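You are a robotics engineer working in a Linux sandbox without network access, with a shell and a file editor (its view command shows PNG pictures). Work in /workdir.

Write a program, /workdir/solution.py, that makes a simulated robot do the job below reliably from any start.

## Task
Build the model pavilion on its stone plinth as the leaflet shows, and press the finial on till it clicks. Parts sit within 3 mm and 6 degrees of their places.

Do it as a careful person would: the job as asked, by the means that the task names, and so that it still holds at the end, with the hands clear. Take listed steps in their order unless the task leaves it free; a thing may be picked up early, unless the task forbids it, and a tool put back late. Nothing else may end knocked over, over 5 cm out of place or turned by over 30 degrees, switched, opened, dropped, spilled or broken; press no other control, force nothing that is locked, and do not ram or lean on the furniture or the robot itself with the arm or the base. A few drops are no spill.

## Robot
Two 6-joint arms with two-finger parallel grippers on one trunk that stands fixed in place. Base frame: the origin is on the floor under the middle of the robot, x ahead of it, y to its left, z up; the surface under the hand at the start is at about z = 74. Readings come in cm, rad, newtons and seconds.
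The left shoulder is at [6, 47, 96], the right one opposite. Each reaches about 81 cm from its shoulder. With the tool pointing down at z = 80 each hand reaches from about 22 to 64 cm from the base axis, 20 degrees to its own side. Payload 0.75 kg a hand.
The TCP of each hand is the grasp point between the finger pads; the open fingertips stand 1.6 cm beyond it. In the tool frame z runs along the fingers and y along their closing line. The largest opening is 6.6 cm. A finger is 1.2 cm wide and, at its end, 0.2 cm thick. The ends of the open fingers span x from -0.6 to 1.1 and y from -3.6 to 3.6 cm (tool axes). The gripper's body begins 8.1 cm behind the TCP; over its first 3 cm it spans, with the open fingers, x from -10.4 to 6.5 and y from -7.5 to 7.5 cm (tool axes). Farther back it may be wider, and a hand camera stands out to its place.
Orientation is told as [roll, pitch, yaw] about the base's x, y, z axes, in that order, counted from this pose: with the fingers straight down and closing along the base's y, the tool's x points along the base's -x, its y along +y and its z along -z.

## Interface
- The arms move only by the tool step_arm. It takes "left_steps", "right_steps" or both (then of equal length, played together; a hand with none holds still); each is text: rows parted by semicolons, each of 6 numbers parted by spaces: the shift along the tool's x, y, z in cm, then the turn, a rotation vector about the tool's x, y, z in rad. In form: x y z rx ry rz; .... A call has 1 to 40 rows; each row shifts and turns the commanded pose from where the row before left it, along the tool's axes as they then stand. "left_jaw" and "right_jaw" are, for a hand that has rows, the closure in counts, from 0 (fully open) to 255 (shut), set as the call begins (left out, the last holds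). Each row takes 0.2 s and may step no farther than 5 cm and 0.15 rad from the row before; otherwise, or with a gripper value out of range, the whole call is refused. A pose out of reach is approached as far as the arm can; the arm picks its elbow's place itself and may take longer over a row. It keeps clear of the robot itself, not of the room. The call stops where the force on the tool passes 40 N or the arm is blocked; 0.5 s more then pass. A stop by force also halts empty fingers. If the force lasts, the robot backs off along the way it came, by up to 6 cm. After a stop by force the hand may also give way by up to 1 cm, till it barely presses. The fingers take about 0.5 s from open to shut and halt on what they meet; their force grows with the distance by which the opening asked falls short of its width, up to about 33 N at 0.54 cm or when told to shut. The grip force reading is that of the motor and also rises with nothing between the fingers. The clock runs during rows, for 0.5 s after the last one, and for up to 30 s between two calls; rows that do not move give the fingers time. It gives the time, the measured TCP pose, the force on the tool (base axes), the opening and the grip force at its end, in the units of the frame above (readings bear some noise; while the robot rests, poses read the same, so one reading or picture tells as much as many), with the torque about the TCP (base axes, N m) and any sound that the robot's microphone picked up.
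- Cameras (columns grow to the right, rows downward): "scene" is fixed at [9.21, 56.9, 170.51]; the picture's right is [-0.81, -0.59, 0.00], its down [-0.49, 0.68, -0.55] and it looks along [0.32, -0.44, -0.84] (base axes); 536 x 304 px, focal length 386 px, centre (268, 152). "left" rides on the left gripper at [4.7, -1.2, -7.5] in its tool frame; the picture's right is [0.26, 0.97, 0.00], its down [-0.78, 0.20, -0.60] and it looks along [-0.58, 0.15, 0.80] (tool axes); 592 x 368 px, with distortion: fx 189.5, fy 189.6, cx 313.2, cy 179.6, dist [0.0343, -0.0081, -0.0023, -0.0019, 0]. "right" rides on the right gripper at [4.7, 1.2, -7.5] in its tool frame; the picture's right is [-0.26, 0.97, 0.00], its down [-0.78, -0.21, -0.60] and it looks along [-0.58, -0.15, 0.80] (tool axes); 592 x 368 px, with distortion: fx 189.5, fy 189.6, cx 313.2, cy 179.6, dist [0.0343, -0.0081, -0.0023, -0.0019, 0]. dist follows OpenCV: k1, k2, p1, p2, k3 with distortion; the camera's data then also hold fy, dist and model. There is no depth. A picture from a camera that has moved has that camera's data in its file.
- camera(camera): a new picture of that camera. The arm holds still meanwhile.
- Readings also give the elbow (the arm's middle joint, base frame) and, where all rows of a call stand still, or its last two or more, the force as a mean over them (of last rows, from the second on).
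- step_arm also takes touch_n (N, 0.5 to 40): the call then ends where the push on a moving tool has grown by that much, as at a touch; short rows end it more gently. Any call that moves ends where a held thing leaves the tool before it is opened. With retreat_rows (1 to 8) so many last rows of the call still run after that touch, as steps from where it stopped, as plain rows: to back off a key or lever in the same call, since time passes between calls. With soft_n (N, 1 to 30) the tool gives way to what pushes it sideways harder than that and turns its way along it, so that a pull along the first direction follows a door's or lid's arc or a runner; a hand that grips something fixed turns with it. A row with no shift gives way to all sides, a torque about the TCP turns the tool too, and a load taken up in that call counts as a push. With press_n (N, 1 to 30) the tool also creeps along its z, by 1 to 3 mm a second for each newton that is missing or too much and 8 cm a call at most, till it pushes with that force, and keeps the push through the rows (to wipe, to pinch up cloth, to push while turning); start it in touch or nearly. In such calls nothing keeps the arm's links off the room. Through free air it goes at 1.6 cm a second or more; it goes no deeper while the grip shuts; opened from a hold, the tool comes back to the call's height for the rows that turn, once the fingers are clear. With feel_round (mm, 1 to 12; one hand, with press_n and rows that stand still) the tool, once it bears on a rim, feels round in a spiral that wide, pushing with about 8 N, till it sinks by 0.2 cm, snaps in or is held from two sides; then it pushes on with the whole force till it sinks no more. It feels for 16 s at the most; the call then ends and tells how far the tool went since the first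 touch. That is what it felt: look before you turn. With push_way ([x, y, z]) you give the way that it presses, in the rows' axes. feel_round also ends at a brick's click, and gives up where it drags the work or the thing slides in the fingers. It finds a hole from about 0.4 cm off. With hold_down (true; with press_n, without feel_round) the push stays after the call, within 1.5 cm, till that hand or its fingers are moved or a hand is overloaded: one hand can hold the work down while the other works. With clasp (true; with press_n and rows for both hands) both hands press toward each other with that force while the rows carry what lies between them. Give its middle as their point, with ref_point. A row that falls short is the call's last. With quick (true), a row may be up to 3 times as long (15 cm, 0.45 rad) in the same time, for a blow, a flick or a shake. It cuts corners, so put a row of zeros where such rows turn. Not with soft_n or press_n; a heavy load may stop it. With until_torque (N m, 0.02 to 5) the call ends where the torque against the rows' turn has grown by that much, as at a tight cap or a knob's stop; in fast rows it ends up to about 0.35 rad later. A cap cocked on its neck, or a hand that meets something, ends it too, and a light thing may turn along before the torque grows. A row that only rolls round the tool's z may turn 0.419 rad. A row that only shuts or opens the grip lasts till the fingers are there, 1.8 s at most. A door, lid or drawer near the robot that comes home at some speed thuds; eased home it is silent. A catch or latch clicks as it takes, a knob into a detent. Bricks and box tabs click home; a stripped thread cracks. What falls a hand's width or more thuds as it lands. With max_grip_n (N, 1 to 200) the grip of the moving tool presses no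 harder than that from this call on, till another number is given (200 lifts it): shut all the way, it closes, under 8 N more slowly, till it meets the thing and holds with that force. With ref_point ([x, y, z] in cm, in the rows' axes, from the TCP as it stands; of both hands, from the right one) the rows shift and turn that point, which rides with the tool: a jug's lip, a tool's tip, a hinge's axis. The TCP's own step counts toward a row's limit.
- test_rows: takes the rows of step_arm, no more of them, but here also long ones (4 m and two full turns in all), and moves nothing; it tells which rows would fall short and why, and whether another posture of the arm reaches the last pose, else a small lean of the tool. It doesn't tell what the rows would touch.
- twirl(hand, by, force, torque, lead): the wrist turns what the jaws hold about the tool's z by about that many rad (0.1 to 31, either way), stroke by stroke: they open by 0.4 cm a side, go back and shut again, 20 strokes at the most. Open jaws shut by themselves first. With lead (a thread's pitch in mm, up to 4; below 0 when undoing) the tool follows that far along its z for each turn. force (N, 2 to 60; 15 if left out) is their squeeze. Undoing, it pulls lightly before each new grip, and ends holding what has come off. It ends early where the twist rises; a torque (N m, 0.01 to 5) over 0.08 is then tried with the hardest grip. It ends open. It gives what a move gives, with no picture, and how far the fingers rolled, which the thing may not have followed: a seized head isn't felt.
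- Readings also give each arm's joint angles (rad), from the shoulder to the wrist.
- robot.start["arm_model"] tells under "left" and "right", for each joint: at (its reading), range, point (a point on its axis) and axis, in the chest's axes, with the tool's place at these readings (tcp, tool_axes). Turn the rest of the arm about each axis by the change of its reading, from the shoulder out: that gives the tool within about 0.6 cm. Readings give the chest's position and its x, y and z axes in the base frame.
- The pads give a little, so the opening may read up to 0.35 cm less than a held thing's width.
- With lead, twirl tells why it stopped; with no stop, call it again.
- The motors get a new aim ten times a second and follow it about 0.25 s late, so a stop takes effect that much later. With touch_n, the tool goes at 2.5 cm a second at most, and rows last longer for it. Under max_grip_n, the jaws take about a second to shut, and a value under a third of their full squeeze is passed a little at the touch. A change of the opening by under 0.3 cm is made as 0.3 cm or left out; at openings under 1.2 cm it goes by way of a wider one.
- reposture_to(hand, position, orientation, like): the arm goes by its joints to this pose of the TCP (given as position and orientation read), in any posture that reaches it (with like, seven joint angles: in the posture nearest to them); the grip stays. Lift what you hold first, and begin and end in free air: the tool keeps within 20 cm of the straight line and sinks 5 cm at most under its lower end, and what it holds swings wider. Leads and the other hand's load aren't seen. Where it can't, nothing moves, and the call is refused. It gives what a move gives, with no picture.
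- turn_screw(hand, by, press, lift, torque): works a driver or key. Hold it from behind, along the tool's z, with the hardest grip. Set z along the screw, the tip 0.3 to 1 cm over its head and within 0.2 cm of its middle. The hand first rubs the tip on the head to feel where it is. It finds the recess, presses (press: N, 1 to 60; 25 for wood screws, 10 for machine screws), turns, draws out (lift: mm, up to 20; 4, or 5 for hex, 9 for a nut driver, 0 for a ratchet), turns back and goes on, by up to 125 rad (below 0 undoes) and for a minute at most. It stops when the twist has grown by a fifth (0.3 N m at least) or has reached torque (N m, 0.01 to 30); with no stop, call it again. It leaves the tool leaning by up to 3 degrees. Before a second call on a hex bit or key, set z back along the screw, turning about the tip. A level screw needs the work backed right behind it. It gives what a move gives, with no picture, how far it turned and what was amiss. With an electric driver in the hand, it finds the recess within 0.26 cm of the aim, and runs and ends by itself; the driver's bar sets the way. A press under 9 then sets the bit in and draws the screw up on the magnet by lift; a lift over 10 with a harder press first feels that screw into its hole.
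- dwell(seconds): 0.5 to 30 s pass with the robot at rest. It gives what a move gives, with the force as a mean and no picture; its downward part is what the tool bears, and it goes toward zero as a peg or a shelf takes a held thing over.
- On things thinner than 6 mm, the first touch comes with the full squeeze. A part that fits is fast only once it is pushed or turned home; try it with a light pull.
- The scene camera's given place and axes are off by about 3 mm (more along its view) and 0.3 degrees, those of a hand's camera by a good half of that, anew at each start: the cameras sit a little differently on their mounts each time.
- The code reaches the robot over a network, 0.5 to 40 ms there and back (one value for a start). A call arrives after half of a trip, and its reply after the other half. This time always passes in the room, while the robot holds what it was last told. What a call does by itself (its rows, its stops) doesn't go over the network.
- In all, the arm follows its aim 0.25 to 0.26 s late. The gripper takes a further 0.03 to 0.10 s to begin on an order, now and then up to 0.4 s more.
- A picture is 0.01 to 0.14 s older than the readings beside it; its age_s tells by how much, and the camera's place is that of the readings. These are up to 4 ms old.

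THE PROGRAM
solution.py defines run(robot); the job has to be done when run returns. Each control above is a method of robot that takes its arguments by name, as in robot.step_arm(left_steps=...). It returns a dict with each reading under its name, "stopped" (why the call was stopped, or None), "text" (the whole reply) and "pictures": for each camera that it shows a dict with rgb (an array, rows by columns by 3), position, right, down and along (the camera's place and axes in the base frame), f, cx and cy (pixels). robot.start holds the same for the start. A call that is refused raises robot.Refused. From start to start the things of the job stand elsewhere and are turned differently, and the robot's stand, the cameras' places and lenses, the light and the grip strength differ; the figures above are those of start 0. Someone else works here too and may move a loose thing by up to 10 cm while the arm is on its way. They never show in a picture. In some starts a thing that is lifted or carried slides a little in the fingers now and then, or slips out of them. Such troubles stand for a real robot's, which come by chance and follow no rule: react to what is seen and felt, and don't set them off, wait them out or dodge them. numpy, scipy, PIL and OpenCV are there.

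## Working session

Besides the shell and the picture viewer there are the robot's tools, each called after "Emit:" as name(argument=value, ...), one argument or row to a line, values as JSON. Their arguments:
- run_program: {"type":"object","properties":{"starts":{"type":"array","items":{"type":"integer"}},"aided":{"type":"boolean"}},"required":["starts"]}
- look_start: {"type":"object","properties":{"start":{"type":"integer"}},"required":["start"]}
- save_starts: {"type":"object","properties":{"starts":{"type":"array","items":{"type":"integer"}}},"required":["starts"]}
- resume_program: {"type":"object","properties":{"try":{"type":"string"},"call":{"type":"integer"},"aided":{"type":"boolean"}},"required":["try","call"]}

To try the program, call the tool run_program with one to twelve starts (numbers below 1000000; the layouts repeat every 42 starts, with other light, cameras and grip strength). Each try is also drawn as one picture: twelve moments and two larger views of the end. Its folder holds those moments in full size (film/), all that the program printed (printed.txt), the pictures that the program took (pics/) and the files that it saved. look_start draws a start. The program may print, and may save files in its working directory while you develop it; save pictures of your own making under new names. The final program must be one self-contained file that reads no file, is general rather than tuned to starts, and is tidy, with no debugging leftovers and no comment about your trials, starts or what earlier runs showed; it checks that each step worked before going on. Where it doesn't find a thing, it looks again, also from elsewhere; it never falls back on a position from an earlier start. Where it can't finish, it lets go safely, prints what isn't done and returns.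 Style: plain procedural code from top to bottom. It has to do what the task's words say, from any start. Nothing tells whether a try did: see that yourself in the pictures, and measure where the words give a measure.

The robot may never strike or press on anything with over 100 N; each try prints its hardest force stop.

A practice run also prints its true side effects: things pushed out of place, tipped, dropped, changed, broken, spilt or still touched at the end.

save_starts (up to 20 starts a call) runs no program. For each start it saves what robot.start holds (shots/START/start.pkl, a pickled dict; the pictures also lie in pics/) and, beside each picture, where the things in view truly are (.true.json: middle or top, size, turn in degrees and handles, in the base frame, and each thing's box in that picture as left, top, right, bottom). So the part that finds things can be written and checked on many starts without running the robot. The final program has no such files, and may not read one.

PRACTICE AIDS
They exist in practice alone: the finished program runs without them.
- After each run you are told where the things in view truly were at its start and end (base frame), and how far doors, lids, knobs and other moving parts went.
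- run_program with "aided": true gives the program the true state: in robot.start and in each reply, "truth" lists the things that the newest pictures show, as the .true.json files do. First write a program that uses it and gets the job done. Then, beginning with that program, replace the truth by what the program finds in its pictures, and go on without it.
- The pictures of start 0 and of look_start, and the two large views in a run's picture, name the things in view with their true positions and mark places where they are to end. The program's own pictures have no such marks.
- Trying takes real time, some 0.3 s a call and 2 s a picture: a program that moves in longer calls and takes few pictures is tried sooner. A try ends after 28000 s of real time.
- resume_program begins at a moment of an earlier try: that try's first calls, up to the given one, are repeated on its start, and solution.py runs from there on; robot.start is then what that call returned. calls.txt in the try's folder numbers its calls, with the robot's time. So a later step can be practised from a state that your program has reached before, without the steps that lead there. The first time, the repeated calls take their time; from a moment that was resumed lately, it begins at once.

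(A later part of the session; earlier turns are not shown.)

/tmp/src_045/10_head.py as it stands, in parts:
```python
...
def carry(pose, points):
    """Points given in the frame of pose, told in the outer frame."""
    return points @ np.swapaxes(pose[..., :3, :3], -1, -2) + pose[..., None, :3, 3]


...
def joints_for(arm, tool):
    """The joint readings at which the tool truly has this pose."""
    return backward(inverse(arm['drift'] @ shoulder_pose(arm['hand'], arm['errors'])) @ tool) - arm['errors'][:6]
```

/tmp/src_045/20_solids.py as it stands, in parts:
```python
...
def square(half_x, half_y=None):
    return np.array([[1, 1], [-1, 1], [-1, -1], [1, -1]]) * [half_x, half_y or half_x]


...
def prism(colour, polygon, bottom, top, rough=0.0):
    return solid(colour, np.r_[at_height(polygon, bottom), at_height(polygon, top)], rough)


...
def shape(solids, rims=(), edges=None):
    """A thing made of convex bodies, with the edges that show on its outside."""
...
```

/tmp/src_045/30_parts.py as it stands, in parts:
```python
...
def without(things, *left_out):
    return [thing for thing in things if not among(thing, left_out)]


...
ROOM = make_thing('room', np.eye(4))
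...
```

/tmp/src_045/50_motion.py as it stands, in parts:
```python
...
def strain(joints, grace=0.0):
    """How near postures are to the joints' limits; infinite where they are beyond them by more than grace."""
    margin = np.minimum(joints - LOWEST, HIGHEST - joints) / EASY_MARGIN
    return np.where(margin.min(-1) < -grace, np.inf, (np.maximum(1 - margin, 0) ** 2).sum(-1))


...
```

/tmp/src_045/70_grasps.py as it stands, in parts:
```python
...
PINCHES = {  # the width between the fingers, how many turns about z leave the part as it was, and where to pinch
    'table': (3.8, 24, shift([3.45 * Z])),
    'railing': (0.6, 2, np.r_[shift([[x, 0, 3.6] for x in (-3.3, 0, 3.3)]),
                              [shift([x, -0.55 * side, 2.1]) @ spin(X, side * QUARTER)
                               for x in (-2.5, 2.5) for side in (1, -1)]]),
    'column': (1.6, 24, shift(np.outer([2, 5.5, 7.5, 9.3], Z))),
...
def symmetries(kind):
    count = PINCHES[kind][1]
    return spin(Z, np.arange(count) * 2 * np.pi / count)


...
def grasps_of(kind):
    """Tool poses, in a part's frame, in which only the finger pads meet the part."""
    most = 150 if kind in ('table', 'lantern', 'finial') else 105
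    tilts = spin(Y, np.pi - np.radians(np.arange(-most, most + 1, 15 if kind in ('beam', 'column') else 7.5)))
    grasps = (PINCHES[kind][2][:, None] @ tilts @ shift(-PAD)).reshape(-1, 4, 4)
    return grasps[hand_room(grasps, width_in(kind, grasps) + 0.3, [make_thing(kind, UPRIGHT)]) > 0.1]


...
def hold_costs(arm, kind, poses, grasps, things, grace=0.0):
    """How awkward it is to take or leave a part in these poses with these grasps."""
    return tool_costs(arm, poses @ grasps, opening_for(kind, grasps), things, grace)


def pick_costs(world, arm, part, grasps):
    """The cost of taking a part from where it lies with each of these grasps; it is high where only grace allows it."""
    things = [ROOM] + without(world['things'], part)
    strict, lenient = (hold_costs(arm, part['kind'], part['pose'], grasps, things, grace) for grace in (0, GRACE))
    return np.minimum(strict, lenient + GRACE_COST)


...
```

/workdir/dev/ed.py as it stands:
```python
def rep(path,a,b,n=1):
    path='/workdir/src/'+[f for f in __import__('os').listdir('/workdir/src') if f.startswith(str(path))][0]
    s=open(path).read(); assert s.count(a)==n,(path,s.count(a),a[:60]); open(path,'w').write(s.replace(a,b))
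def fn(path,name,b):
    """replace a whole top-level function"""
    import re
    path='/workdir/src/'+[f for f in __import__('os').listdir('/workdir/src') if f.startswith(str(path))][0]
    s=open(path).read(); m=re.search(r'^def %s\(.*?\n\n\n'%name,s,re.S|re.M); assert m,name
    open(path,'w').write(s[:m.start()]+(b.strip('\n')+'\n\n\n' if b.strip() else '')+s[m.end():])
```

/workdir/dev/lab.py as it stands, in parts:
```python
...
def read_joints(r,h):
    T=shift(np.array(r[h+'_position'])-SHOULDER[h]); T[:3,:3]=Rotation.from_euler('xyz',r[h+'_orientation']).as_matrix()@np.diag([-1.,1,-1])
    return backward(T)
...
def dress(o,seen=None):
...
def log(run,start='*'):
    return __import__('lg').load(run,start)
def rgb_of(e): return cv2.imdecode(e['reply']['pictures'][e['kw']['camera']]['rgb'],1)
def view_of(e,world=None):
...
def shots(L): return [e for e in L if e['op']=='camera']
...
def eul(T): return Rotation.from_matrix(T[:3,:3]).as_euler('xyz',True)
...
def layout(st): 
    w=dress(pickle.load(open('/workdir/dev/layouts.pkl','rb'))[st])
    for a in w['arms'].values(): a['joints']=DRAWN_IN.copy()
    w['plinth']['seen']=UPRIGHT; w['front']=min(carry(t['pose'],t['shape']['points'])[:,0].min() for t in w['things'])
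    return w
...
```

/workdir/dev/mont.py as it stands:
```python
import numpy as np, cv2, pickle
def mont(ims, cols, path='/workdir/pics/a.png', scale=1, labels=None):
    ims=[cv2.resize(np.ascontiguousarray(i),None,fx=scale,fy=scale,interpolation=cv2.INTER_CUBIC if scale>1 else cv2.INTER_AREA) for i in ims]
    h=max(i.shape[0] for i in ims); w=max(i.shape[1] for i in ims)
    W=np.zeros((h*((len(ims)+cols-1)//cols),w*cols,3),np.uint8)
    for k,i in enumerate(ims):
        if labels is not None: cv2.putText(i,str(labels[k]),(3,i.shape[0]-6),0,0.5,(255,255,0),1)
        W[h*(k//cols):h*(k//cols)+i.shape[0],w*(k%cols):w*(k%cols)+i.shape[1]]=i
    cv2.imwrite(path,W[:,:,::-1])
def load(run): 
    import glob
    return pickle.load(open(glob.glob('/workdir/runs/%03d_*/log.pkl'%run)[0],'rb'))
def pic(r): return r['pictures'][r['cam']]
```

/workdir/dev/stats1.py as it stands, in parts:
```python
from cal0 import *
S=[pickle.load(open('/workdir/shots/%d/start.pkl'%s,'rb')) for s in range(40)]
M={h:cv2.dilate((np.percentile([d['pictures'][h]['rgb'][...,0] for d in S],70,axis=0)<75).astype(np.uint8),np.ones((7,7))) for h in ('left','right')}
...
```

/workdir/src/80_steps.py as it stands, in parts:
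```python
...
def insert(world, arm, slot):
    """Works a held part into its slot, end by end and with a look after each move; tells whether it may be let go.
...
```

```bash
cd /workdir/dev && python3 s.py 034 23; python3 n.py 034 23 | grep -E "plan_for|pick_up" | grep beam | cut -c1-150; sed -n 1,95p ../src/70_grasps.py; cat > /tmp/q.py <<'E'
exec(open('lab.py').read())
L=log('045',149); w=dress([e for e in shots(L) if e['n']==576][0]['world'])
for W in w,layout(23):
    print([(t['kind'],t['pose'][:3,3].round(1).tolist()) for t in W['things'] if t['pose'][0,3]>55])
    p=[t for t in W['things'] if t['kind']=='beam' and t['pose'][0,3]>60][0]
    var=symmetries('beam')[:,None]@grasps_of('beam')
    print(eul(p['pose']),[pick_costs(W,a,p,var).min() for a in W['arms'].values()])
E
python3 /tmp/q.py
```

```text
23| ta67:pv. ra107:pwss. ra153:phw^wss. ra232:phwss. co305:pv. co355:phv. co424:pv. co471:phv. be559:phv. be628:phv. be683:pw^w^wv.n be811:pwv.n la907:pv. la947:pv. sm1000:pv. fi1051:LPkp.v<snap>_. 
67 plan_for[67] [4] -> plan(2.34 left beam@[47. 30.2 74. ]) 2.0s
67 plan_for[67] [3] -> plan(1.99 left beam@[30. 35.2 74. ]) 0.1s
67 plan_for[67] [2] -> plan(1.41 left beam@[51.9 23.1 75.4]) 0.1s
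67 plan_for[67] [1] -> plan(3.34 left beam@[65.5 24.1 75.4]) 0.6s
67 plan_for[67] [4] -> plan(2.18 left beam@[47. 30.2 74. ]) 0.1s
67 plan_for[67] [3] -> plan(1.94 left beam@[30. 35.2 74. ]) 0.1s
67 plan_for[67] [2] -> plan(1.36 left beam@[51.9 23.1 75.4]) 0.1s
67 plan_for[67] [1] -> plan(2.97 left beam@[65.5 24.1 75.4]) 0.5s
559 plan_for[559] [4] 0.00 -> plan(2.34 left beam@[47. 30.2 74. ]) 0.1s
570 pick_up[559] plan(2.34 left beam@[47. 30.3 76.9]) -> True 0.4s
628 plan_for[628] [3] 0.00 -> plan(1.99 left beam@[30. 35.2 74. ]) 0.1s
639 pick_up[628] plan(1.99 left beam@[30.2 35.2 76.9]) -> True 0.4s
683 plan_for[683] [2] 0.00 -> plan(1.42 left beam@[51.9 23.1 75.4]) 0.1s
694 pick_up[683] plan(1.42 left beam@[51.9 23. 78.5]) -> True 0.4s
811 plan_for[811] [1] 0.00 -> plan(3.37 left beam@[65.5 24.1 75.4]) 0.6s
822 pick_up[811] plan(3.37 left beam@[65.4 24.1 78.4]) -> True 0.5s
# ---------------------------------------------------------------- choosing grasps

PAD = np.array([0.33, 0, 0.9])
PAD_GIVE = 0.09
FINGERTIP = shift([0.36, 0, 1.6])
BACKED_OFF = shift(-6 * Z)
PINCHES = {  # the width between the fingers, how many turns about z leave the part as it was, and where to pinch
    'table': (3.8, 24, shift([3.45 * Z])),
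    'railing': (0.6, 2, np.r_[shift([[x, 0, 3.6] for x in (-3.3, 0, 3.3)]),
                              [shift([x, -0.55 * side, 2.1]) @ spin(X, side * QUARTER)
                               for x in (-2.5, 2.5) for side in (1, -1)]]),
    'column': (1.6, 24, shift(np.outer([2, 5.5, 7.5, 9.3], Z))),
    'beam': (1.6, 2, np.array([roll @ shift([x, 0, 1]) for roll in LOOK_ALIKES['beam'] for x in (-7, -3.7, 0, 3.7, 7)])),
    'large roof': (5.1, 4, shift([4.95 * Z])),
    'lantern': (4.2, 4, shift([3 * Z])),
    'small roof': (2.35, 4, spin(Z, np.radians(np.arange(0, 90, 15))) @ shift(4.15 * Z)),
    'finial': (1.33, 24, shift([2.55 * Z, 0.85 * Z])),
}
HANDOVER_COST, STOP_COST, GRACE_COST = 1.5, 2.0, 8.0
GRACE = 0.1


def symmetries(kind):
    count = PINCHES[kind][1]
    return spin(Z, np.arange(count) * 2 * np.pi / count)


def width_in(kind, grasps):
    """How wide a part is between the fingers in these grasps."""
    if kind == 'finial':
        return np.where(carry(grasps, PAD[None])[..., 0, 2] < 1.7, 2.29, PINCHES[kind][0])
    return np.where(np.abs(grasps[..., 2, 1]) > 0.7, SHAPES[kind]['points'][:, 2].max(), PINCHES[kind][0])


def opening_for(kind, grasps):
    return np.minimum(width_in(kind, grasps) + 1.6, WIDE_OPEN)


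@functools.cache
def grasps_of(kind):
    """Tool poses, in a part's frame, in which only the finger pads meet the part."""
    most = 150 if kind in ('table', 'lantern', 'finial') else 105
    tilts = spin(Y, np.pi - np.radians(np.arange(-most, most + 1, 15 if kind in ('beam', 'column') else 7.5)))
    grasps = (PINCHES[kind][2][:, None] @ tilts @ shift(-PAD)).reshape(-1, 4, 4)
    return grasps[hand_room(grasps, width_in(kind, grasps) + 0.3, [make_thing(kind, UPRIGHT)]) > 0.1]


@functools.cache
def pokes():
    """Tool poses in which the shut fingertips, coming along x, are the first to touch a face at the origin."""
    turns = random_turns(8000, np.random.default_rng(0))
    turns = turns[turns[:, 0, 2] > 0.45]
    return turns @ shift(-np.clip(turns[:, 0, :3] / 0.3, -1, 1) * [0.5, 0.2, 0]) @ inverse(FINGERTIP)


def tool_costs(arm, tools, openings, things, grace=0.0):
    """How awkward it is to bring a tool to these poses and back; infinite where an arm cannot.

    With grace, the margins that are kept in planning may be used up.
    """
    costs = strain(joints_for(arm, tools), grace)
    room = np.where(np.isfinite(costs), 1.0, -1.0)
    openings = np.broadcast_to(openings, room.shape)
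    for stage in tools, tools @ BACKED_OFF, tools @ shift(-3 * Z), shift(3 * Z) @ tools:
        able = room > -3 * grace
        joints, empty = joints_for(arm, stage[able]), dict(arm, width=openings[able], held=None)
        room[able] = np.minimum(room[able], np.where(strain(joints, grace) < np.inf, arm_room(empty, joints, things, 1), -1))
    costs = costs + 0.4 * (1 - room) + 2 * np.maximum(-room, 0) + 0.3 * np.maximum(tools[..., 2, 0], 0)
    return np.where(room > -3 * grace, costs, np.inf)


def hold_costs(arm, kind, poses, grasps, things, grace=0.0):
    """How awkward it is to take or leave a part in these poses with these grasps."""
    return tool_costs(arm, poses @ grasps, opening_for(kind, grasps), things, grace)


def pick_costs(world, arm, part, grasps):
    """The cost of taking a part from where it lies with each of these grasps; it is high where only grace allows it."""
    things = [ROOM] + without(world['things'], part)
    strict, lenient = (hold_costs(arm, part['kind'], part['pose'], grasps, things, grace) for grace in (0, GRACE))
    return np.minimum(strict, lenient + GRACE_COST)


def wobble(grasps):
    """How readily a part turns in these grasps when it is pushed from below."""
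    pads = carry(grasps, PAD[None])[..., 0, :]
    return (length(pads[..., :2]) / 3.2) ** 2 + 0.05 * pads[..., 2]


def place_costs(arm, kind, goal, grasps, things, grace=0.0):
    """The cost of putting a part at its goal, for each of its symmetries and each grasp.

    It is less where the part stays clear of the hand's camera, and its foot within that camera's picture.
    """
    cameras = grasps @ CAMERA_MOUNT[arm['hand']]
[('leaflet', [69.0, -7.7, 74.0]), ('beam', [65.5, 24.1, 75.4])]
[-180.       0.    -102.956] [np.float64(inf), np.float64(inf)]
[('leaflet', [69.0, -7.7, 74.0]), ('beam', [65.5, 24.0, 75.4])]
[ 180.       0.    -103.057] [np.float64(inf), np.float64(inf)]
```

```bash
cd /workdir/dev && python3 n.py 045 149 | grep -E "plan_for" | grep beam | head -8| cut -c1-150; cat > /tmp/q.py <<'E'
exec(open('lab.py').read())
for run,st,n in (('045',149,576),('034',23,811)):
    L=log(run,st); W=dress([e for e in shots(L) if e['n']<=n][-1]['world'])
    p=[t for t in W['things'] if t['kind']=='beam' and t['pose'][0,3]>60][0]
    var=symmetries('beam')[:,None]@grasps_of('beam'); a=W['arms']['left']
    print([(t['kind'],t['pose'][:3,3].round(1).tolist(),eul(t['pose']).round()) for t in W['things'] if t['pose'][0,3]>55])
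    print(pick_costs(W,a,p,var).min(), strain(joints_for(a,p['pose']@var)).min())
    for t in [ROOM]+without(W['things'],p):
        c=hold_costs(a,'beam',p['pose'],var,[t]).min()
        if c>1.0: print(t['kind'],c)
E
python3 /tmp/q.py; grep -n -B1 -A6 "'leaflet'\|'room'\|^ROOM" ../src/30_parts.py | cut -c1-170
```

```text
67 plan_for[67] [4] -> plan(2.35 left beam@[47. 30.2 74. ]) 2.0s
67 plan_for[67] [3] -> plan(1.99 left beam@[30. 35.2 74. ]) 0.1s
67 plan_for[67] [2] -> plan(1.41 left beam@[51.9 23.1 75.4]) 0.1s
67 plan_for[67] [1] -> plan(inf left beam@[65.5 24.1 75.4]) 0.5s
67 plan_for[67] [4] -> plan(2.18 left beam@[47. 30.2 74. ]) 0.2s
67 plan_for[67] [3] -> plan(1.93 left beam@[30. 35.2 74. ]) 0.1s
67 plan_for[67] [2] -> plan(1.35 left beam@[51.9 23.1 75.4]) 0.1s
67 plan_for[67] [1] -> plan(inf left beam@[65.5 24.1 75.4]) 0.5s
[('leaflet', [69.0, -7.7, 74.0], array([  0.,   0., -89.])), ('beam', [65.5, 24.1, 75.4], array([-180.,    0., -103.]))]
inf 1.6584826925020575
room inf
plinth 1.6584826925020575
leaflet 1.6584826925020575
rack 1.6584826925020575
column 1.6584826925020575
column 1.6584826925020575
column 1.6584826925020575
column 1.6584826925020575
railing 1.6584826925020575
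railing 1.6584826925020575
railing 1.6584826925020575
large roof 1.6584826925020575
small roof 1.6584826925020575
lantern 1.6584826925020575
table 1.6584826925020575
beam 1.9495188115257065
beam 1.6584826925020575
beam 1.6584826925020575
finial 1.6584826925020575
[('leaflet', [69.1, -7.7, 74.0], array([  0.,   0., -89.])), ('beam', [65.5, 24.1, 75.4], array([-180.,    0., -103.]))]
inf 1.66764343669576
room inf
plinth 1.66764343669576
leaflet 1.66764343669576
rack 1.66764343669576
column 1.66764343669576
column 1.66764343669576
column 1.66764343669576
column 1.66764343669576
railing 1.66764343669576
railing 1.66764343669576
railing 1.66764343669576
large roof 1.66764343669576
small roof 1.66764343669576
lantern 1.66764343669576
table 1.66764343669576
beam 1.66764343669576
beam 1.66764343669576
beam 1.66764343669576
finial 1.66764343669576
31-                      square(0.35, 4.25) - [BAY, 0], *(circle(0.845, 16) + corner for corner in CORNERS)]]),
32:    'leaflet': shape([solid('stone', np.r_[at_height(square(21.2, 0.4), 0),
33-                                           at_height(square(21.2, 0.4) + [0, 14.7], 25.7)], 0.5)]),
34-    'rack': shape([prism('tan', square(5.4, 12), 0, 1.8, 0.05)]),
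35-    'table': shape([turned('stone', [(0, 0.92), (0.1, 1.0), (1.35, 1.0), (2.25, 0.7)]),
36-                    turned('stone', [(2.25, 0.7), (3.05, 1.25)], 0.1), prism('stone', circle(1.88), 3.05, 3.85)]),
37-    'railing': shape([prism('red', square(4.18, 0.3), 0, 1.5), prism('red', square(4.15, 0.24), 1.5, 3.5),
38-                      prism('red', square(4.18, 0.3), 3.5, 4.2)]),
--
86-    'table': (0, 70, 180), 'railing': (0, 90), 'column': (0, 90), 'beam': (0,), 'large roof': (0,),
87:    'lantern': (0, 90), 'small roof': (0,), 'finial': (0, 90), 'plinth': (0,), 'rackful': (0,), 'leaflet': (0,)}.items()}
88-LOOK_ALIKES = {kind: shift(height * Z) @ turns @ shift(-height * Z) for kind, height, turns in (
89-    ('plinth', 0, spin(Z, QUARTER * np.arange(4))),
90-    ('table', 2.3, [UPRIGHT, OVERTURNED]),
91-    ('railing', 2.1, [UPRIGHT, OVERTURNED]),
92-    ('column', 5.1, [UPRIGHT, OVERTURNED]),
93-    ('beam', 0.7, spin(X, QUARTER * np.arange(4))),
--
116-SHAPES['forearm'] = shape([prism('black', square(3.2), 0, FOREARM)])
117:SHAPES['room'] = shape([prism('black', square(120), 0, TABLE_Z), prism('black', square(20, 64) - [2.7, 0], 0, 84.5),
118-                        prism('black', square(20, 80) + [99, 0], 0, 90),
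119-                        *(prism('black', circle(radius, 8) + place[:2], 84, top)
120-                          for place in SHOULDER.values() for radius, top in ((10.5, 88.5), (7, 100)))])
121-SHAPES['unseen'] = shape([prism('black', square(120), 0, TABLE_Z + 12)])
122:ROOM = make_thing('room', np.eye(4))
123-PALM_BALLS = np.array([[x, y, -8.9, 2.6] for x in (-1, 1) for y in (-5.8, -2.9, 0, 2.9, 5.8)]
124-                      + [[x, y, z, radius] for x, z, radius in ((-8.4, -11, 3.3), (4.9, -8.8, 2.1)) for y in (-1, 1)]
125-                      + [[0, 0, z, 4.6] for z in (-13, -16.5, -20)] + [[-5, 0, -12, 2.2]])
126-
127-
128-def hand_balls(opening):
```

```bash
cd /workdir && grep -c "99, 0\]" runs/0[34]*_start*/solution.py | grep ":1" | head -2; python3 dev/s.py 037 2>/dev/null | head -0; cd dev; for r in 034 035 036; do grep -l -i "hardest" ../runs/${r}_start*/printed.txt; done | head; python3 - <<'E'
import cv2,numpy as np
ims=[cv2.imread('/workdir/shots/%d/pics/000_scene.png'%s) for s in (23,19,10,0)]
cv2.imwrite('/workdir/pics/a.png',np.vstack([np.hstack(ims[:2]),np.hstack(ims[2:])]))
E
```

```text
runs/030_start1/solution.py:1
runs/030_start10/solution.py:1
```

View /workdir/pics/a.png

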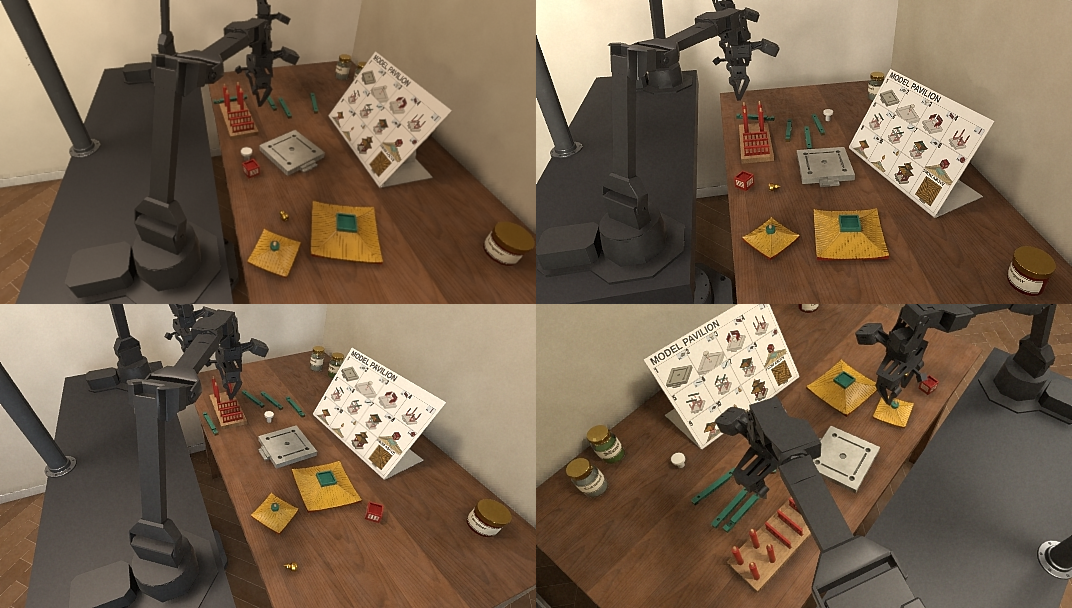

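```bash
cd /workdir && grep -A22 "^SHAPES\['room'\]" runs/034_start23/solution.py; echo ======; sed -n 123,156p src/30_parts.py; echo =====;  grep -A16 "^def tool_costs" runs/034_start23/solution.py; grep -A10 "^def arm_room" runs/034_start23/solution.py; grep -n "^LOWEST\|^HIGHEST\|^EASY" runs/034_start23/solution.py
```

```text
SHAPES['room'] = shape([prism('black', square(120), 0, TABLE_Z), prism('black', square(20, 64) - [2.7, 0], 0, 84.5),
                        prism('black', square(20, 80) + [99, 0], 0, 90),
                        *(prism('black', circle(radius, 8) + place[:2], 84, top)
                          for place in SHOULDER.values() for radius, top in ((10.5, 88.5), (7, 100)))])
SHAPES['unseen'] = shape([prism('black', square(120), 0, TABLE_Z + 12)])
ROOM = make_thing('room', np.eye(4))
PALM_BALLS = np.array([[x, y, -8.9, 2.6] for x in (-1, 1) for y in (-5.8, -2.9, 0, 2.9, 5.8)]
                      + [[x, y, z, radius] for x, z, radius in ((-8.4, -11, 3.3), (4.9, -8.8, 2.1)) for y in (-1, 1)]
                      + [[0, 0, z, 4.6] for z in (-13, -16.5, -20)] + [[-5, 0, -12, 2.2]])


def hand_balls(opening):
    """Centres, in the tool frame, and radii of balls that cover a hand, more amply toward the wrist."""
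    balls = []
    for z in (1.48, 1.0, 0.3, -0.6, -1.6, -2.8, -4.2, -5.6):
        back, front, inner, outer = (np.interp(-z, -FINGER_SECTIONS[:, 0], span) for span in FINGER_SECTIONS.T[1:])
        radius = (outer - inner) / 2
        balls += [[x, side * (inner + outer) / 2, z, radius + inner, side / 2]
                  for x in np.linspace(back + radius, front - radius, 3) for side in (1, -1)]
    balls = np.r_[balls, np.pad(PALM_BALLS, ((0, 0), (0, 1)))]
    return balls[:, :3] + np.multiply.outer(opening, np.outer(balls[:, 4], Y)), balls[:, 3]


======
PALM_BALLS = np.array([[x, y, -8.9, 2.6] for x in (-1, 1) for y in (-5.8, -2.9, 0, 2.9, 5.8)]
                      + [[x, y, z, radius] for x, z, radius in ((-8.4, -11, 3.3), (4.9, -8.8, 2.1)) for y in (-1, 1)]
                      + [[0, 0, z, 4.6] for z in (-13, -16.5, -20)] + [[-5, 0, -12, 2.2]])


def hand_balls(opening):
    """Centres, in the tool frame, and radii of balls that cover a hand, more amply toward the wrist."""
    balls = []
    for z in (1.48, 1.0, 0.3, -0.6, -1.6, -2.8, -4.2, -5.6):
        back, front, inner, outer = (np.interp(-z, -FINGER_SECTIONS[:, 0], span) for span in FINGER_SECTIONS.T[1:])
        radius = (outer - inner) / 2
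        balls += [[x, side * (inner + outer) / 2, z, radius + inner, side / 2]
                  for x in np.linspace(back + radius, front - radius, 3) for side in (1, -1)]
    balls = np.r_[balls, np.pad(PALM_BALLS, ((0, 0), (0, 1)))]
    return balls[:, :3] + np.multiply.outer(opening, np.outer(balls[:, 4], Y)), balls[:, 3]


def hand_things(tool, opening):
    return [make_thing('finger', tool @ shift(Y * opening / 2)), make_thing('far finger', tool @ shift(-Y * opening / 2)),
            make_thing('palm', tool)]


def elbow_pose(arm, joints):
    waist, shoulder, elbow = np.moveaxis(joints + arm['errors'][:6], -1, 0)[:3]
    return (shift(SHOULDER[arm['hand']]) @ spin(Z, waist) @ spin(Y, shoulder + ELBOW_OFFSET) @ shift(UPPER_ARM * Z)
            @ spin(Y, elbow - ELBOW_OFFSET))


def arm_things(arm, joints=None):
    """An arm's hand and forearm, as things that are in the way."""
    joints = arm['joints'] if joints is None else joints
    return hand_things(tool_pose(arm, joints), arm['width']) + [make_thing('forearm', elbow_pose(arm, joints))]


=====
def tool_costs(arm, tools, openings, things, grace=0.0):
    """How awkward it is to bring a tool to these poses and back; infinite where an arm cannot.

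    With grace, the margins that are kept in planning may be used up.
    """
    costs = strain(joints_for(arm, tools), grace)
    room = np.where(np.isfinite(costs), 1.0, -1.0)
    openings = np.broadcast_to(openings, room.shape)
    for stage in tools, tools @ BACKED_OFF, tools @ shift(-3 * Z), shift(3 * Z) @ tools:
        able = room > -3 * grace
        joints, empty = joints_for(arm, stage[able]), dict(arm, width=openings[able], held=None)
        room[able] = np.minimum(room[able], np.where(strain(joints, grace) < np.inf, arm_room(empty, joints, things, 1), -1))
    costs = costs + 0.4 * (1 - room) + 2 * np.maximum(-room, 0) + 0.3 * np.maximum(tools[..., 2, 0], 0)
    return np.where(room > -3 * grace, costs, np.inf)


def hold_costs(arm, kind, poses, grasps, things, grace=0.0):
def arm_room(arm, joints, things, far=5.0):
    """The least gap between things and an arm with its load, for a stack of postures."""
    tools = tool_pose(arm, joints)
    forearm = carry(elbow_pose(arm, joints), np.outer([10, 18, 25], Z))
    room = np.minimum(hand_room(tools, arm['width'], things, far), gaps(forearm, things, far + 4).min(-1) - 4)
    if arm['held']:
        room = np.minimum(room, gaps(carry(tools @ arm['grip'], arm['held']['shape']['probes']), things, far).min(-1))
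    return room


def take_readings(world, reply):
647:LOWEST = np.array([-1.9, -1.5, 0.5, -2.85, 0.3, -2.9])
648:HIGHEST = np.array([1.9, 1.19, 2.9, 2.85, 2.1, 2.9])
649:EASY_MARGIN = np.array([0.3, 0.3, 0.7, 1.0, 0.4, 0.5])
```

```bash
cd /workdir && cat src/10_head.py src/20_solids.py src/30_parts.py src/40_vision.py src/50_motion.py src/60_search.py src/70_grasps.py > /tmp/now.py; awk '/measuring from close by/{exit} {print}' runs/034_start23/solution.py > /tmp/old.py; diff /tmp/old.py /tmp/now.py | grep -v "^---" | awk '/^[0-9]/{split($0,a,/[acd,]/); show=(a[1]<410 || a[1]>1280)} show' | cut -c1-170
```

```text
307,308c307,308
< SHAPES['rackful'] = shape(SHAPES['rack']['solids'] + [solid('red', carry(place, SHAPES[kind]['solids'][0]['points']))
<                                                       for kind, place in IN_RACK])
> BULK = {'column': SHAPES['column']['solids'][0], 'railing': SHAPES['railing']}
> SHAPES['rackful'] = shape(SHAPES['rack']['solids'] + [solid('red', carry(place, BULK[kind]['points'])) for kind, place in IN_RACK])
1286c1319
<     lost['pose'] = thing['pose']
>     lost.update(pose=thing['pose'], confirmed=length(middle_of(thing) - middle_of(lost)) < 0.7)
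1307c1340
<     'finial': (1.33, 24, shift([2.55 * Z])),
>     'finial': (1.33, 24, shift([2.55 * Z, 0.85 * Z])),
1309c1342
< HANDOVER_COST, STOP_COST = 1.5, 2.0
> HANDOVER_COST, STOP_COST, GRACE_COST = 1.5, 2.0, 8.0
1319a1353,1354
>     if kind == 'finial':
>         return np.where(carry(grasps, PAD[None])[..., 0, 2] < 1.7, 2.29, PINCHES[kind][0])
1330c1365
<     most = 150 if kind in ('table', 'lantern') else 105
>     most = 150 if kind in ('table', 'lantern', 'finial') else 105
1369c1404
<     return np.minimum(strict, lenient + 8)
>     return np.minimum(strict, lenient + GRACE_COST)
1421,1439d1455
< def slanting_pick(world, parts, onward):
<     """A grasp at an angle, in which the closing fingers turn a part that no hand reaches squarely."""
<     best = {'cost': np.inf}
<     for part, arm, slant in itertools.product(parts, world['arms'].values(), (-1, -0.75, -0.5, -0.25, 0.25, 0.5, 0.75, 1)):
<         kind, things = part['kind'], without(world['things'], part)
<         grasps = (symmetries(kind)[:, None] @ grasps_of(kind)).reshape(-1, 4, 4)
<         level = np.abs((part['pose'] @ grasps)[:, 2, 1]) < 0.15
<         grasps, rest = grasps[level], np.tile(np.minimum(onward[arm['hand']], 12), PINCHES[kind][1])[level]
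<         pads = carry(part['pose'] @ grasps, PAD[None])[:, 0]
<         poses = shift(pads) @ spin(Z, slant) @ shift(-pads) @ part['pose']
<         costs = (2 * hold_costs(arm, kind, poses, grasps, [ROOM] + things) + 2 * slant ** 2 + 0.2 * wobble(grasps)
<                  + rest + 10 * (gaps(carry(poses, part['shape']['probes']), things, 1) < 0.5).mean(1))
<         if costs.min(initial=np.inf) < best['cost']:
<             k = costs.argmin()
<             best = {'cost': costs[k], 'part': part, 'arm': arm, 'grasp': inverse(part['pose']) @ poses[k] @ grasps[k],
<                     'squared': grasps[k]}
<     return best
< 
< 
1455c1471
<     for bound in HANDOVER_COST + min(costs.min() for costs in onward.values()) + 0.3, 2 * STOP_COST, np.inf:
>     for bound in HANDOVER_COST + min(costs.min() for costs in onward.values()) + 0.3, 2 * STOP_COST, GRACE_COST:
1473c1489
<     return plan | slanting_pick(world, parts, onward) if np.isfinite(plan['stop costs']).any() else plan
>     return plan
```

```bash
cd /workdir/dev && python3 - <<'E'
import pickle,glob,re,numpy as np
seen={}
for f in sorted(glob.glob('/tmp/ax3_*_*.pkl')):
    st=int(re.search(r'_(\d+)\.pkl',f)[1]); lay=st%42
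    if lay in seen: continue
    S=pickle.load(open(f,'rb')); D={}
    for s in S[:25]:
        if isinstance(s,str): continue
        for t in s:
            if not re.search('pavilion|plinth|finial|model table|rack|railing',t['name']): D[(t['name'],tuple(np.round(t.get('centre',t.get('top'))).astype(int).tolist()))]=t.get('size')
    seen[lay]=D
for k in sorted(seen): print(k,' '.join('%s%s'%(n[:12].replace(' ','_'),p) for (n,p),s in seen[k].items()))
print(seen[23])
E
```

```text
0 
1 
2 
3 
4 
5 
6 
7 
8 
9 
10 
11 
12 
13 
14 
15 
16 
17 
18 
19 
20 
21 
22 
23 
24 
25 
26 
27 
28 
29 
30 
31 
32 
33 
34 
35 
36 
37 
38 
39 
{}
```

```bash
cd /workdir/dev && cat > /tmp/q.py <<'E'
exec(open('lab.py').read())
LAY=pickle.load(open('/workdir/dev/layouts.pkl','rb'))
ims=[]
k=4
for st in range(40):
    p=pickle.load(open('/workdir/shots/%d/start.pkl'%st,'rb'))['pictures']['scene']
    xs,ys=np.meshgrid(np.arange(105,55,-1/k),np.arange(75,-75,-1/k),indexing='ij')
    P=np.stack([xs,ys,74+0*xs],-1)-p['position']
    z=P@p['along']; u=p['cx']+p['f']*(P@p['right'])/z; v=p['cy']+p['f']*(P@p['down'])/z
    im=cv2.remap(np.ascontiguousarray(p['rgb']),u.astype(np.float32),v.astype(np.float32),cv2.INTER_LINEAR)
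    im[(105-79)*k,::3]=(0,255,255)
    t=''
    if st in LAY:
        lf=[t for t in LAY[st]['things'] if t['kind']=='leaflet'][0]['pose']; t='%.0f %.0f'%(lf[0,3],eul(lf)[2])
        for a in np.arange(-75,75,1.):
            q=carry(lf,np.array([[a,15,0.]]))[0]; r,c=int((105-q[0])*k),int((75-q[1])*k)
            if 0<=r<im.shape[0] and 0<=c<im.shape[1]: im[r,c]=(255,0,255)
    cv2.putText(im,'%d %s'%(st,t),(250,195),0,0.5,(255,255,0)); ims.append(im)
a=int(sys.argv[1])
ims=ims[a:a+18]
while len(ims)%3: ims.append(ims[0]*0)
cv2.imwrite('/workdir/pics/a.png',np.vstack([np.hstack(ims[i:i+3]) for i in range(0,len(ims),3)])[...,::-1])
E
python3 /tmp/q.py 0
```

```text
(no output)
```

View /workdir/pics/a.png

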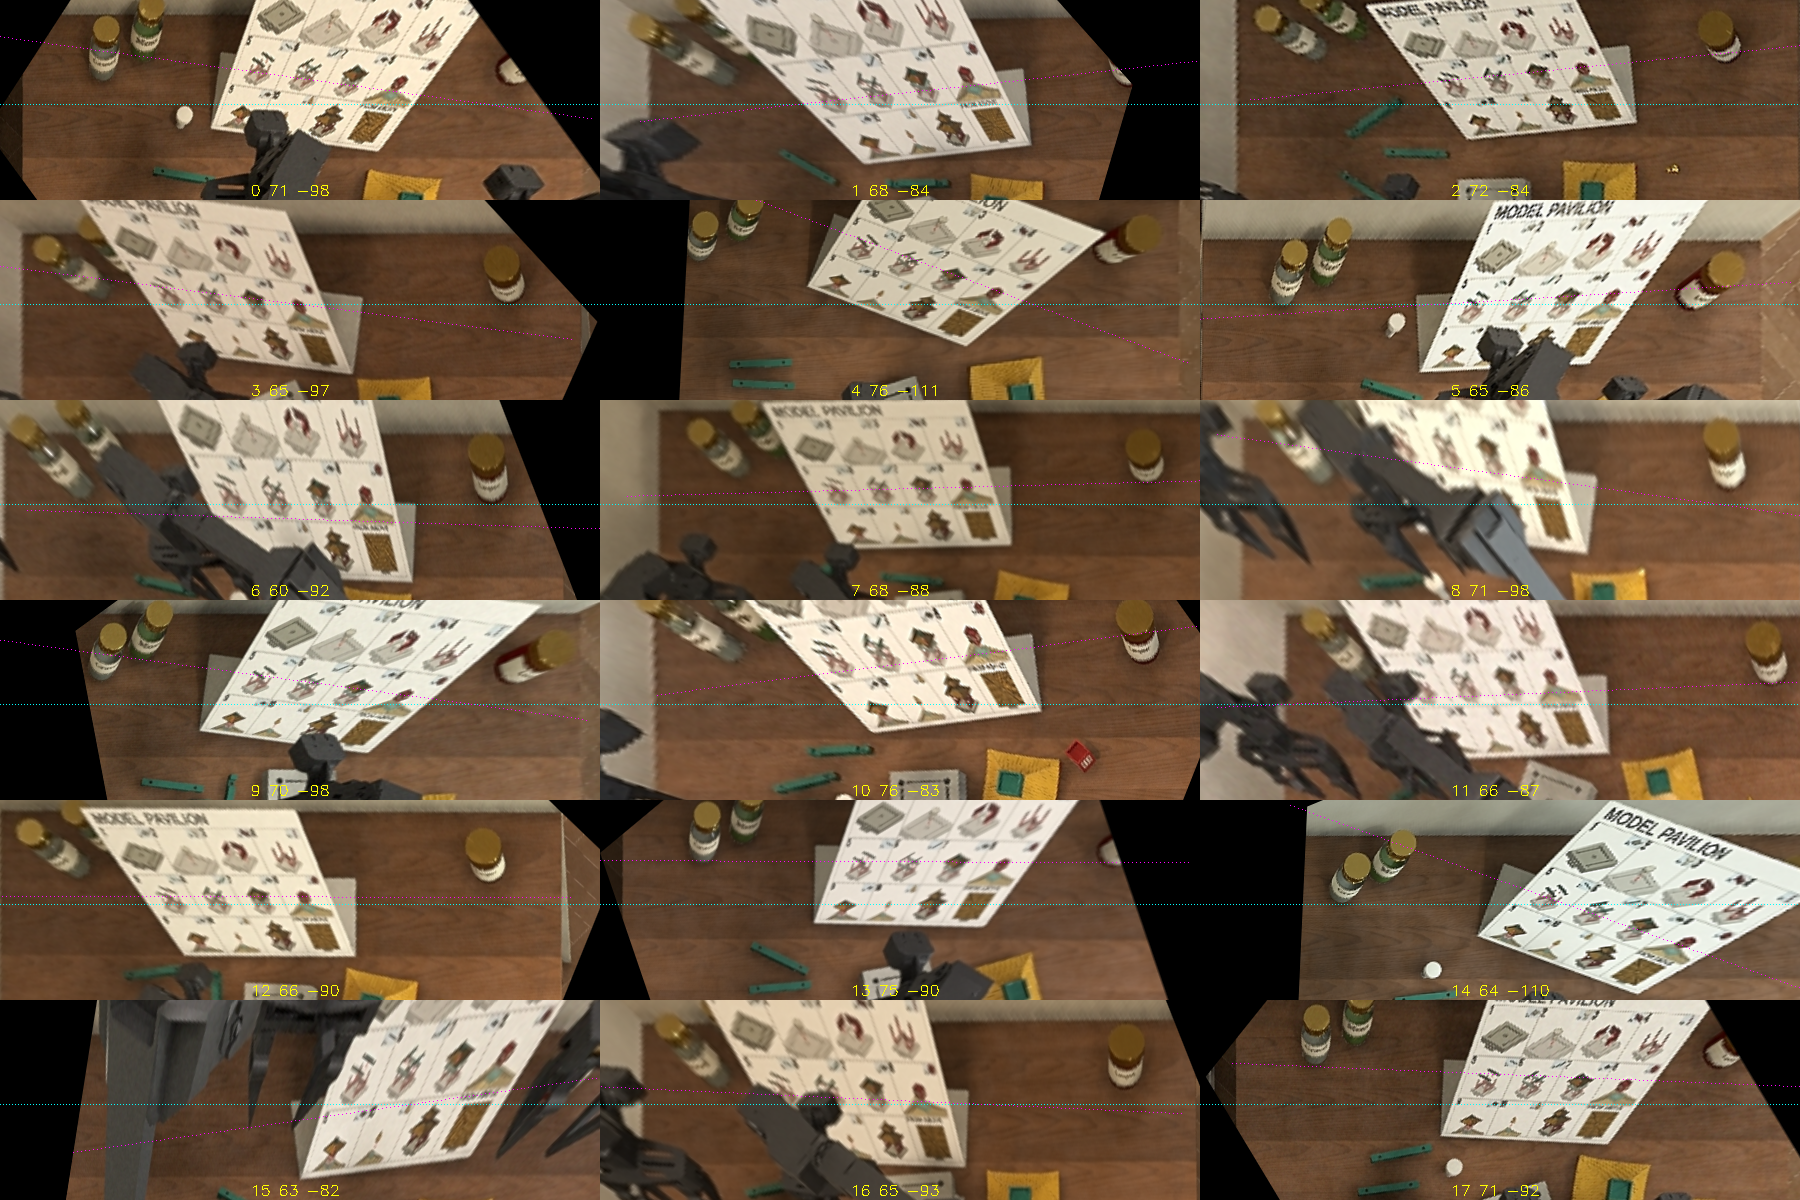

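```bash
cd /workdir/dev && python3 /tmp/q.py 18 && cp ../pics/a.png ../pics/b.png; cat > pk.py <<'E'
exec(open('lab.py').read())
LAY=pickle.load(open('/workdir/dev/layouts.pkl','rb'))
for st in sorted(LAY):
    W=layout(st); out=[]
    for p in W['things']:
        if p['kind'] in PINCHES and p['kind'] not in('railing','column'):
            var=symmetries(p['kind'])[:,None]@grasps_of(p['kind'])
            V=dict(W,things=[t for t in W['things'] if t['kind'] in('leaflet','plinth','rack')])
            c=min(pick_costs(V,a,p,var).min() for a in W['arms'].values())
            if c>3: out.append('%s%s %.1f'%(p['kind'],p['pose'][:2,3].round(),c))
    if out: print(st,*out)
print(len(LAY))
E
python3 pk.py; cat > /tmp/e.py <<'E'
from ed import *
rep(30,"""                        prism('black', square(20, 80) + [99, 0], 0, 90),
""","""                        *(prism('black', square(20, 34) + place, 0, 90) for place in ([99, 68], [104, 0], [99, -68])),
""")
E
python3 -c "import sys; sys.path.insert(0,'.'); exec(open('/tmp/e.py').read())"; python3 pk.py
```

```text
1 beam[63. 23.] inf
2 beam[66. 20.] inf
10 beam[68. 13.] inf
13 beam[65. 32.] 10.4
18 beam[67. 40.] inf
20 beam[66. 19.] inf
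23 beam[65. 24.] inf
24 beam[64. 18.] inf
25 beam[65. 17.] inf beam[65. -6.] inf
26 beam[71. 22.] inf beam[67. 21.] inf
27 beam[63. 19.] inf
29 beam[61. 12.] 10.1
31 beam[66. 23.] inf
40
1 beam[63. 23.] inf
2 beam[66. 20.] inf
10 beam[68. 13.] inf
13 beam[65. 32.] 10.4
18 beam[67. 40.] inf
20 beam[66. 19.] inf
23 beam[65. 24.] inf
24 beam[64. 18.] inf
25 beam[65. 17.] inf beam[65. -6.] inf
26 beam[71. 22.] inf beam[67. 21.] inf
27 beam[63. 19.] inf
29 beam[61. 12.] 10.1
31 beam[66. 23.] inf
40
```

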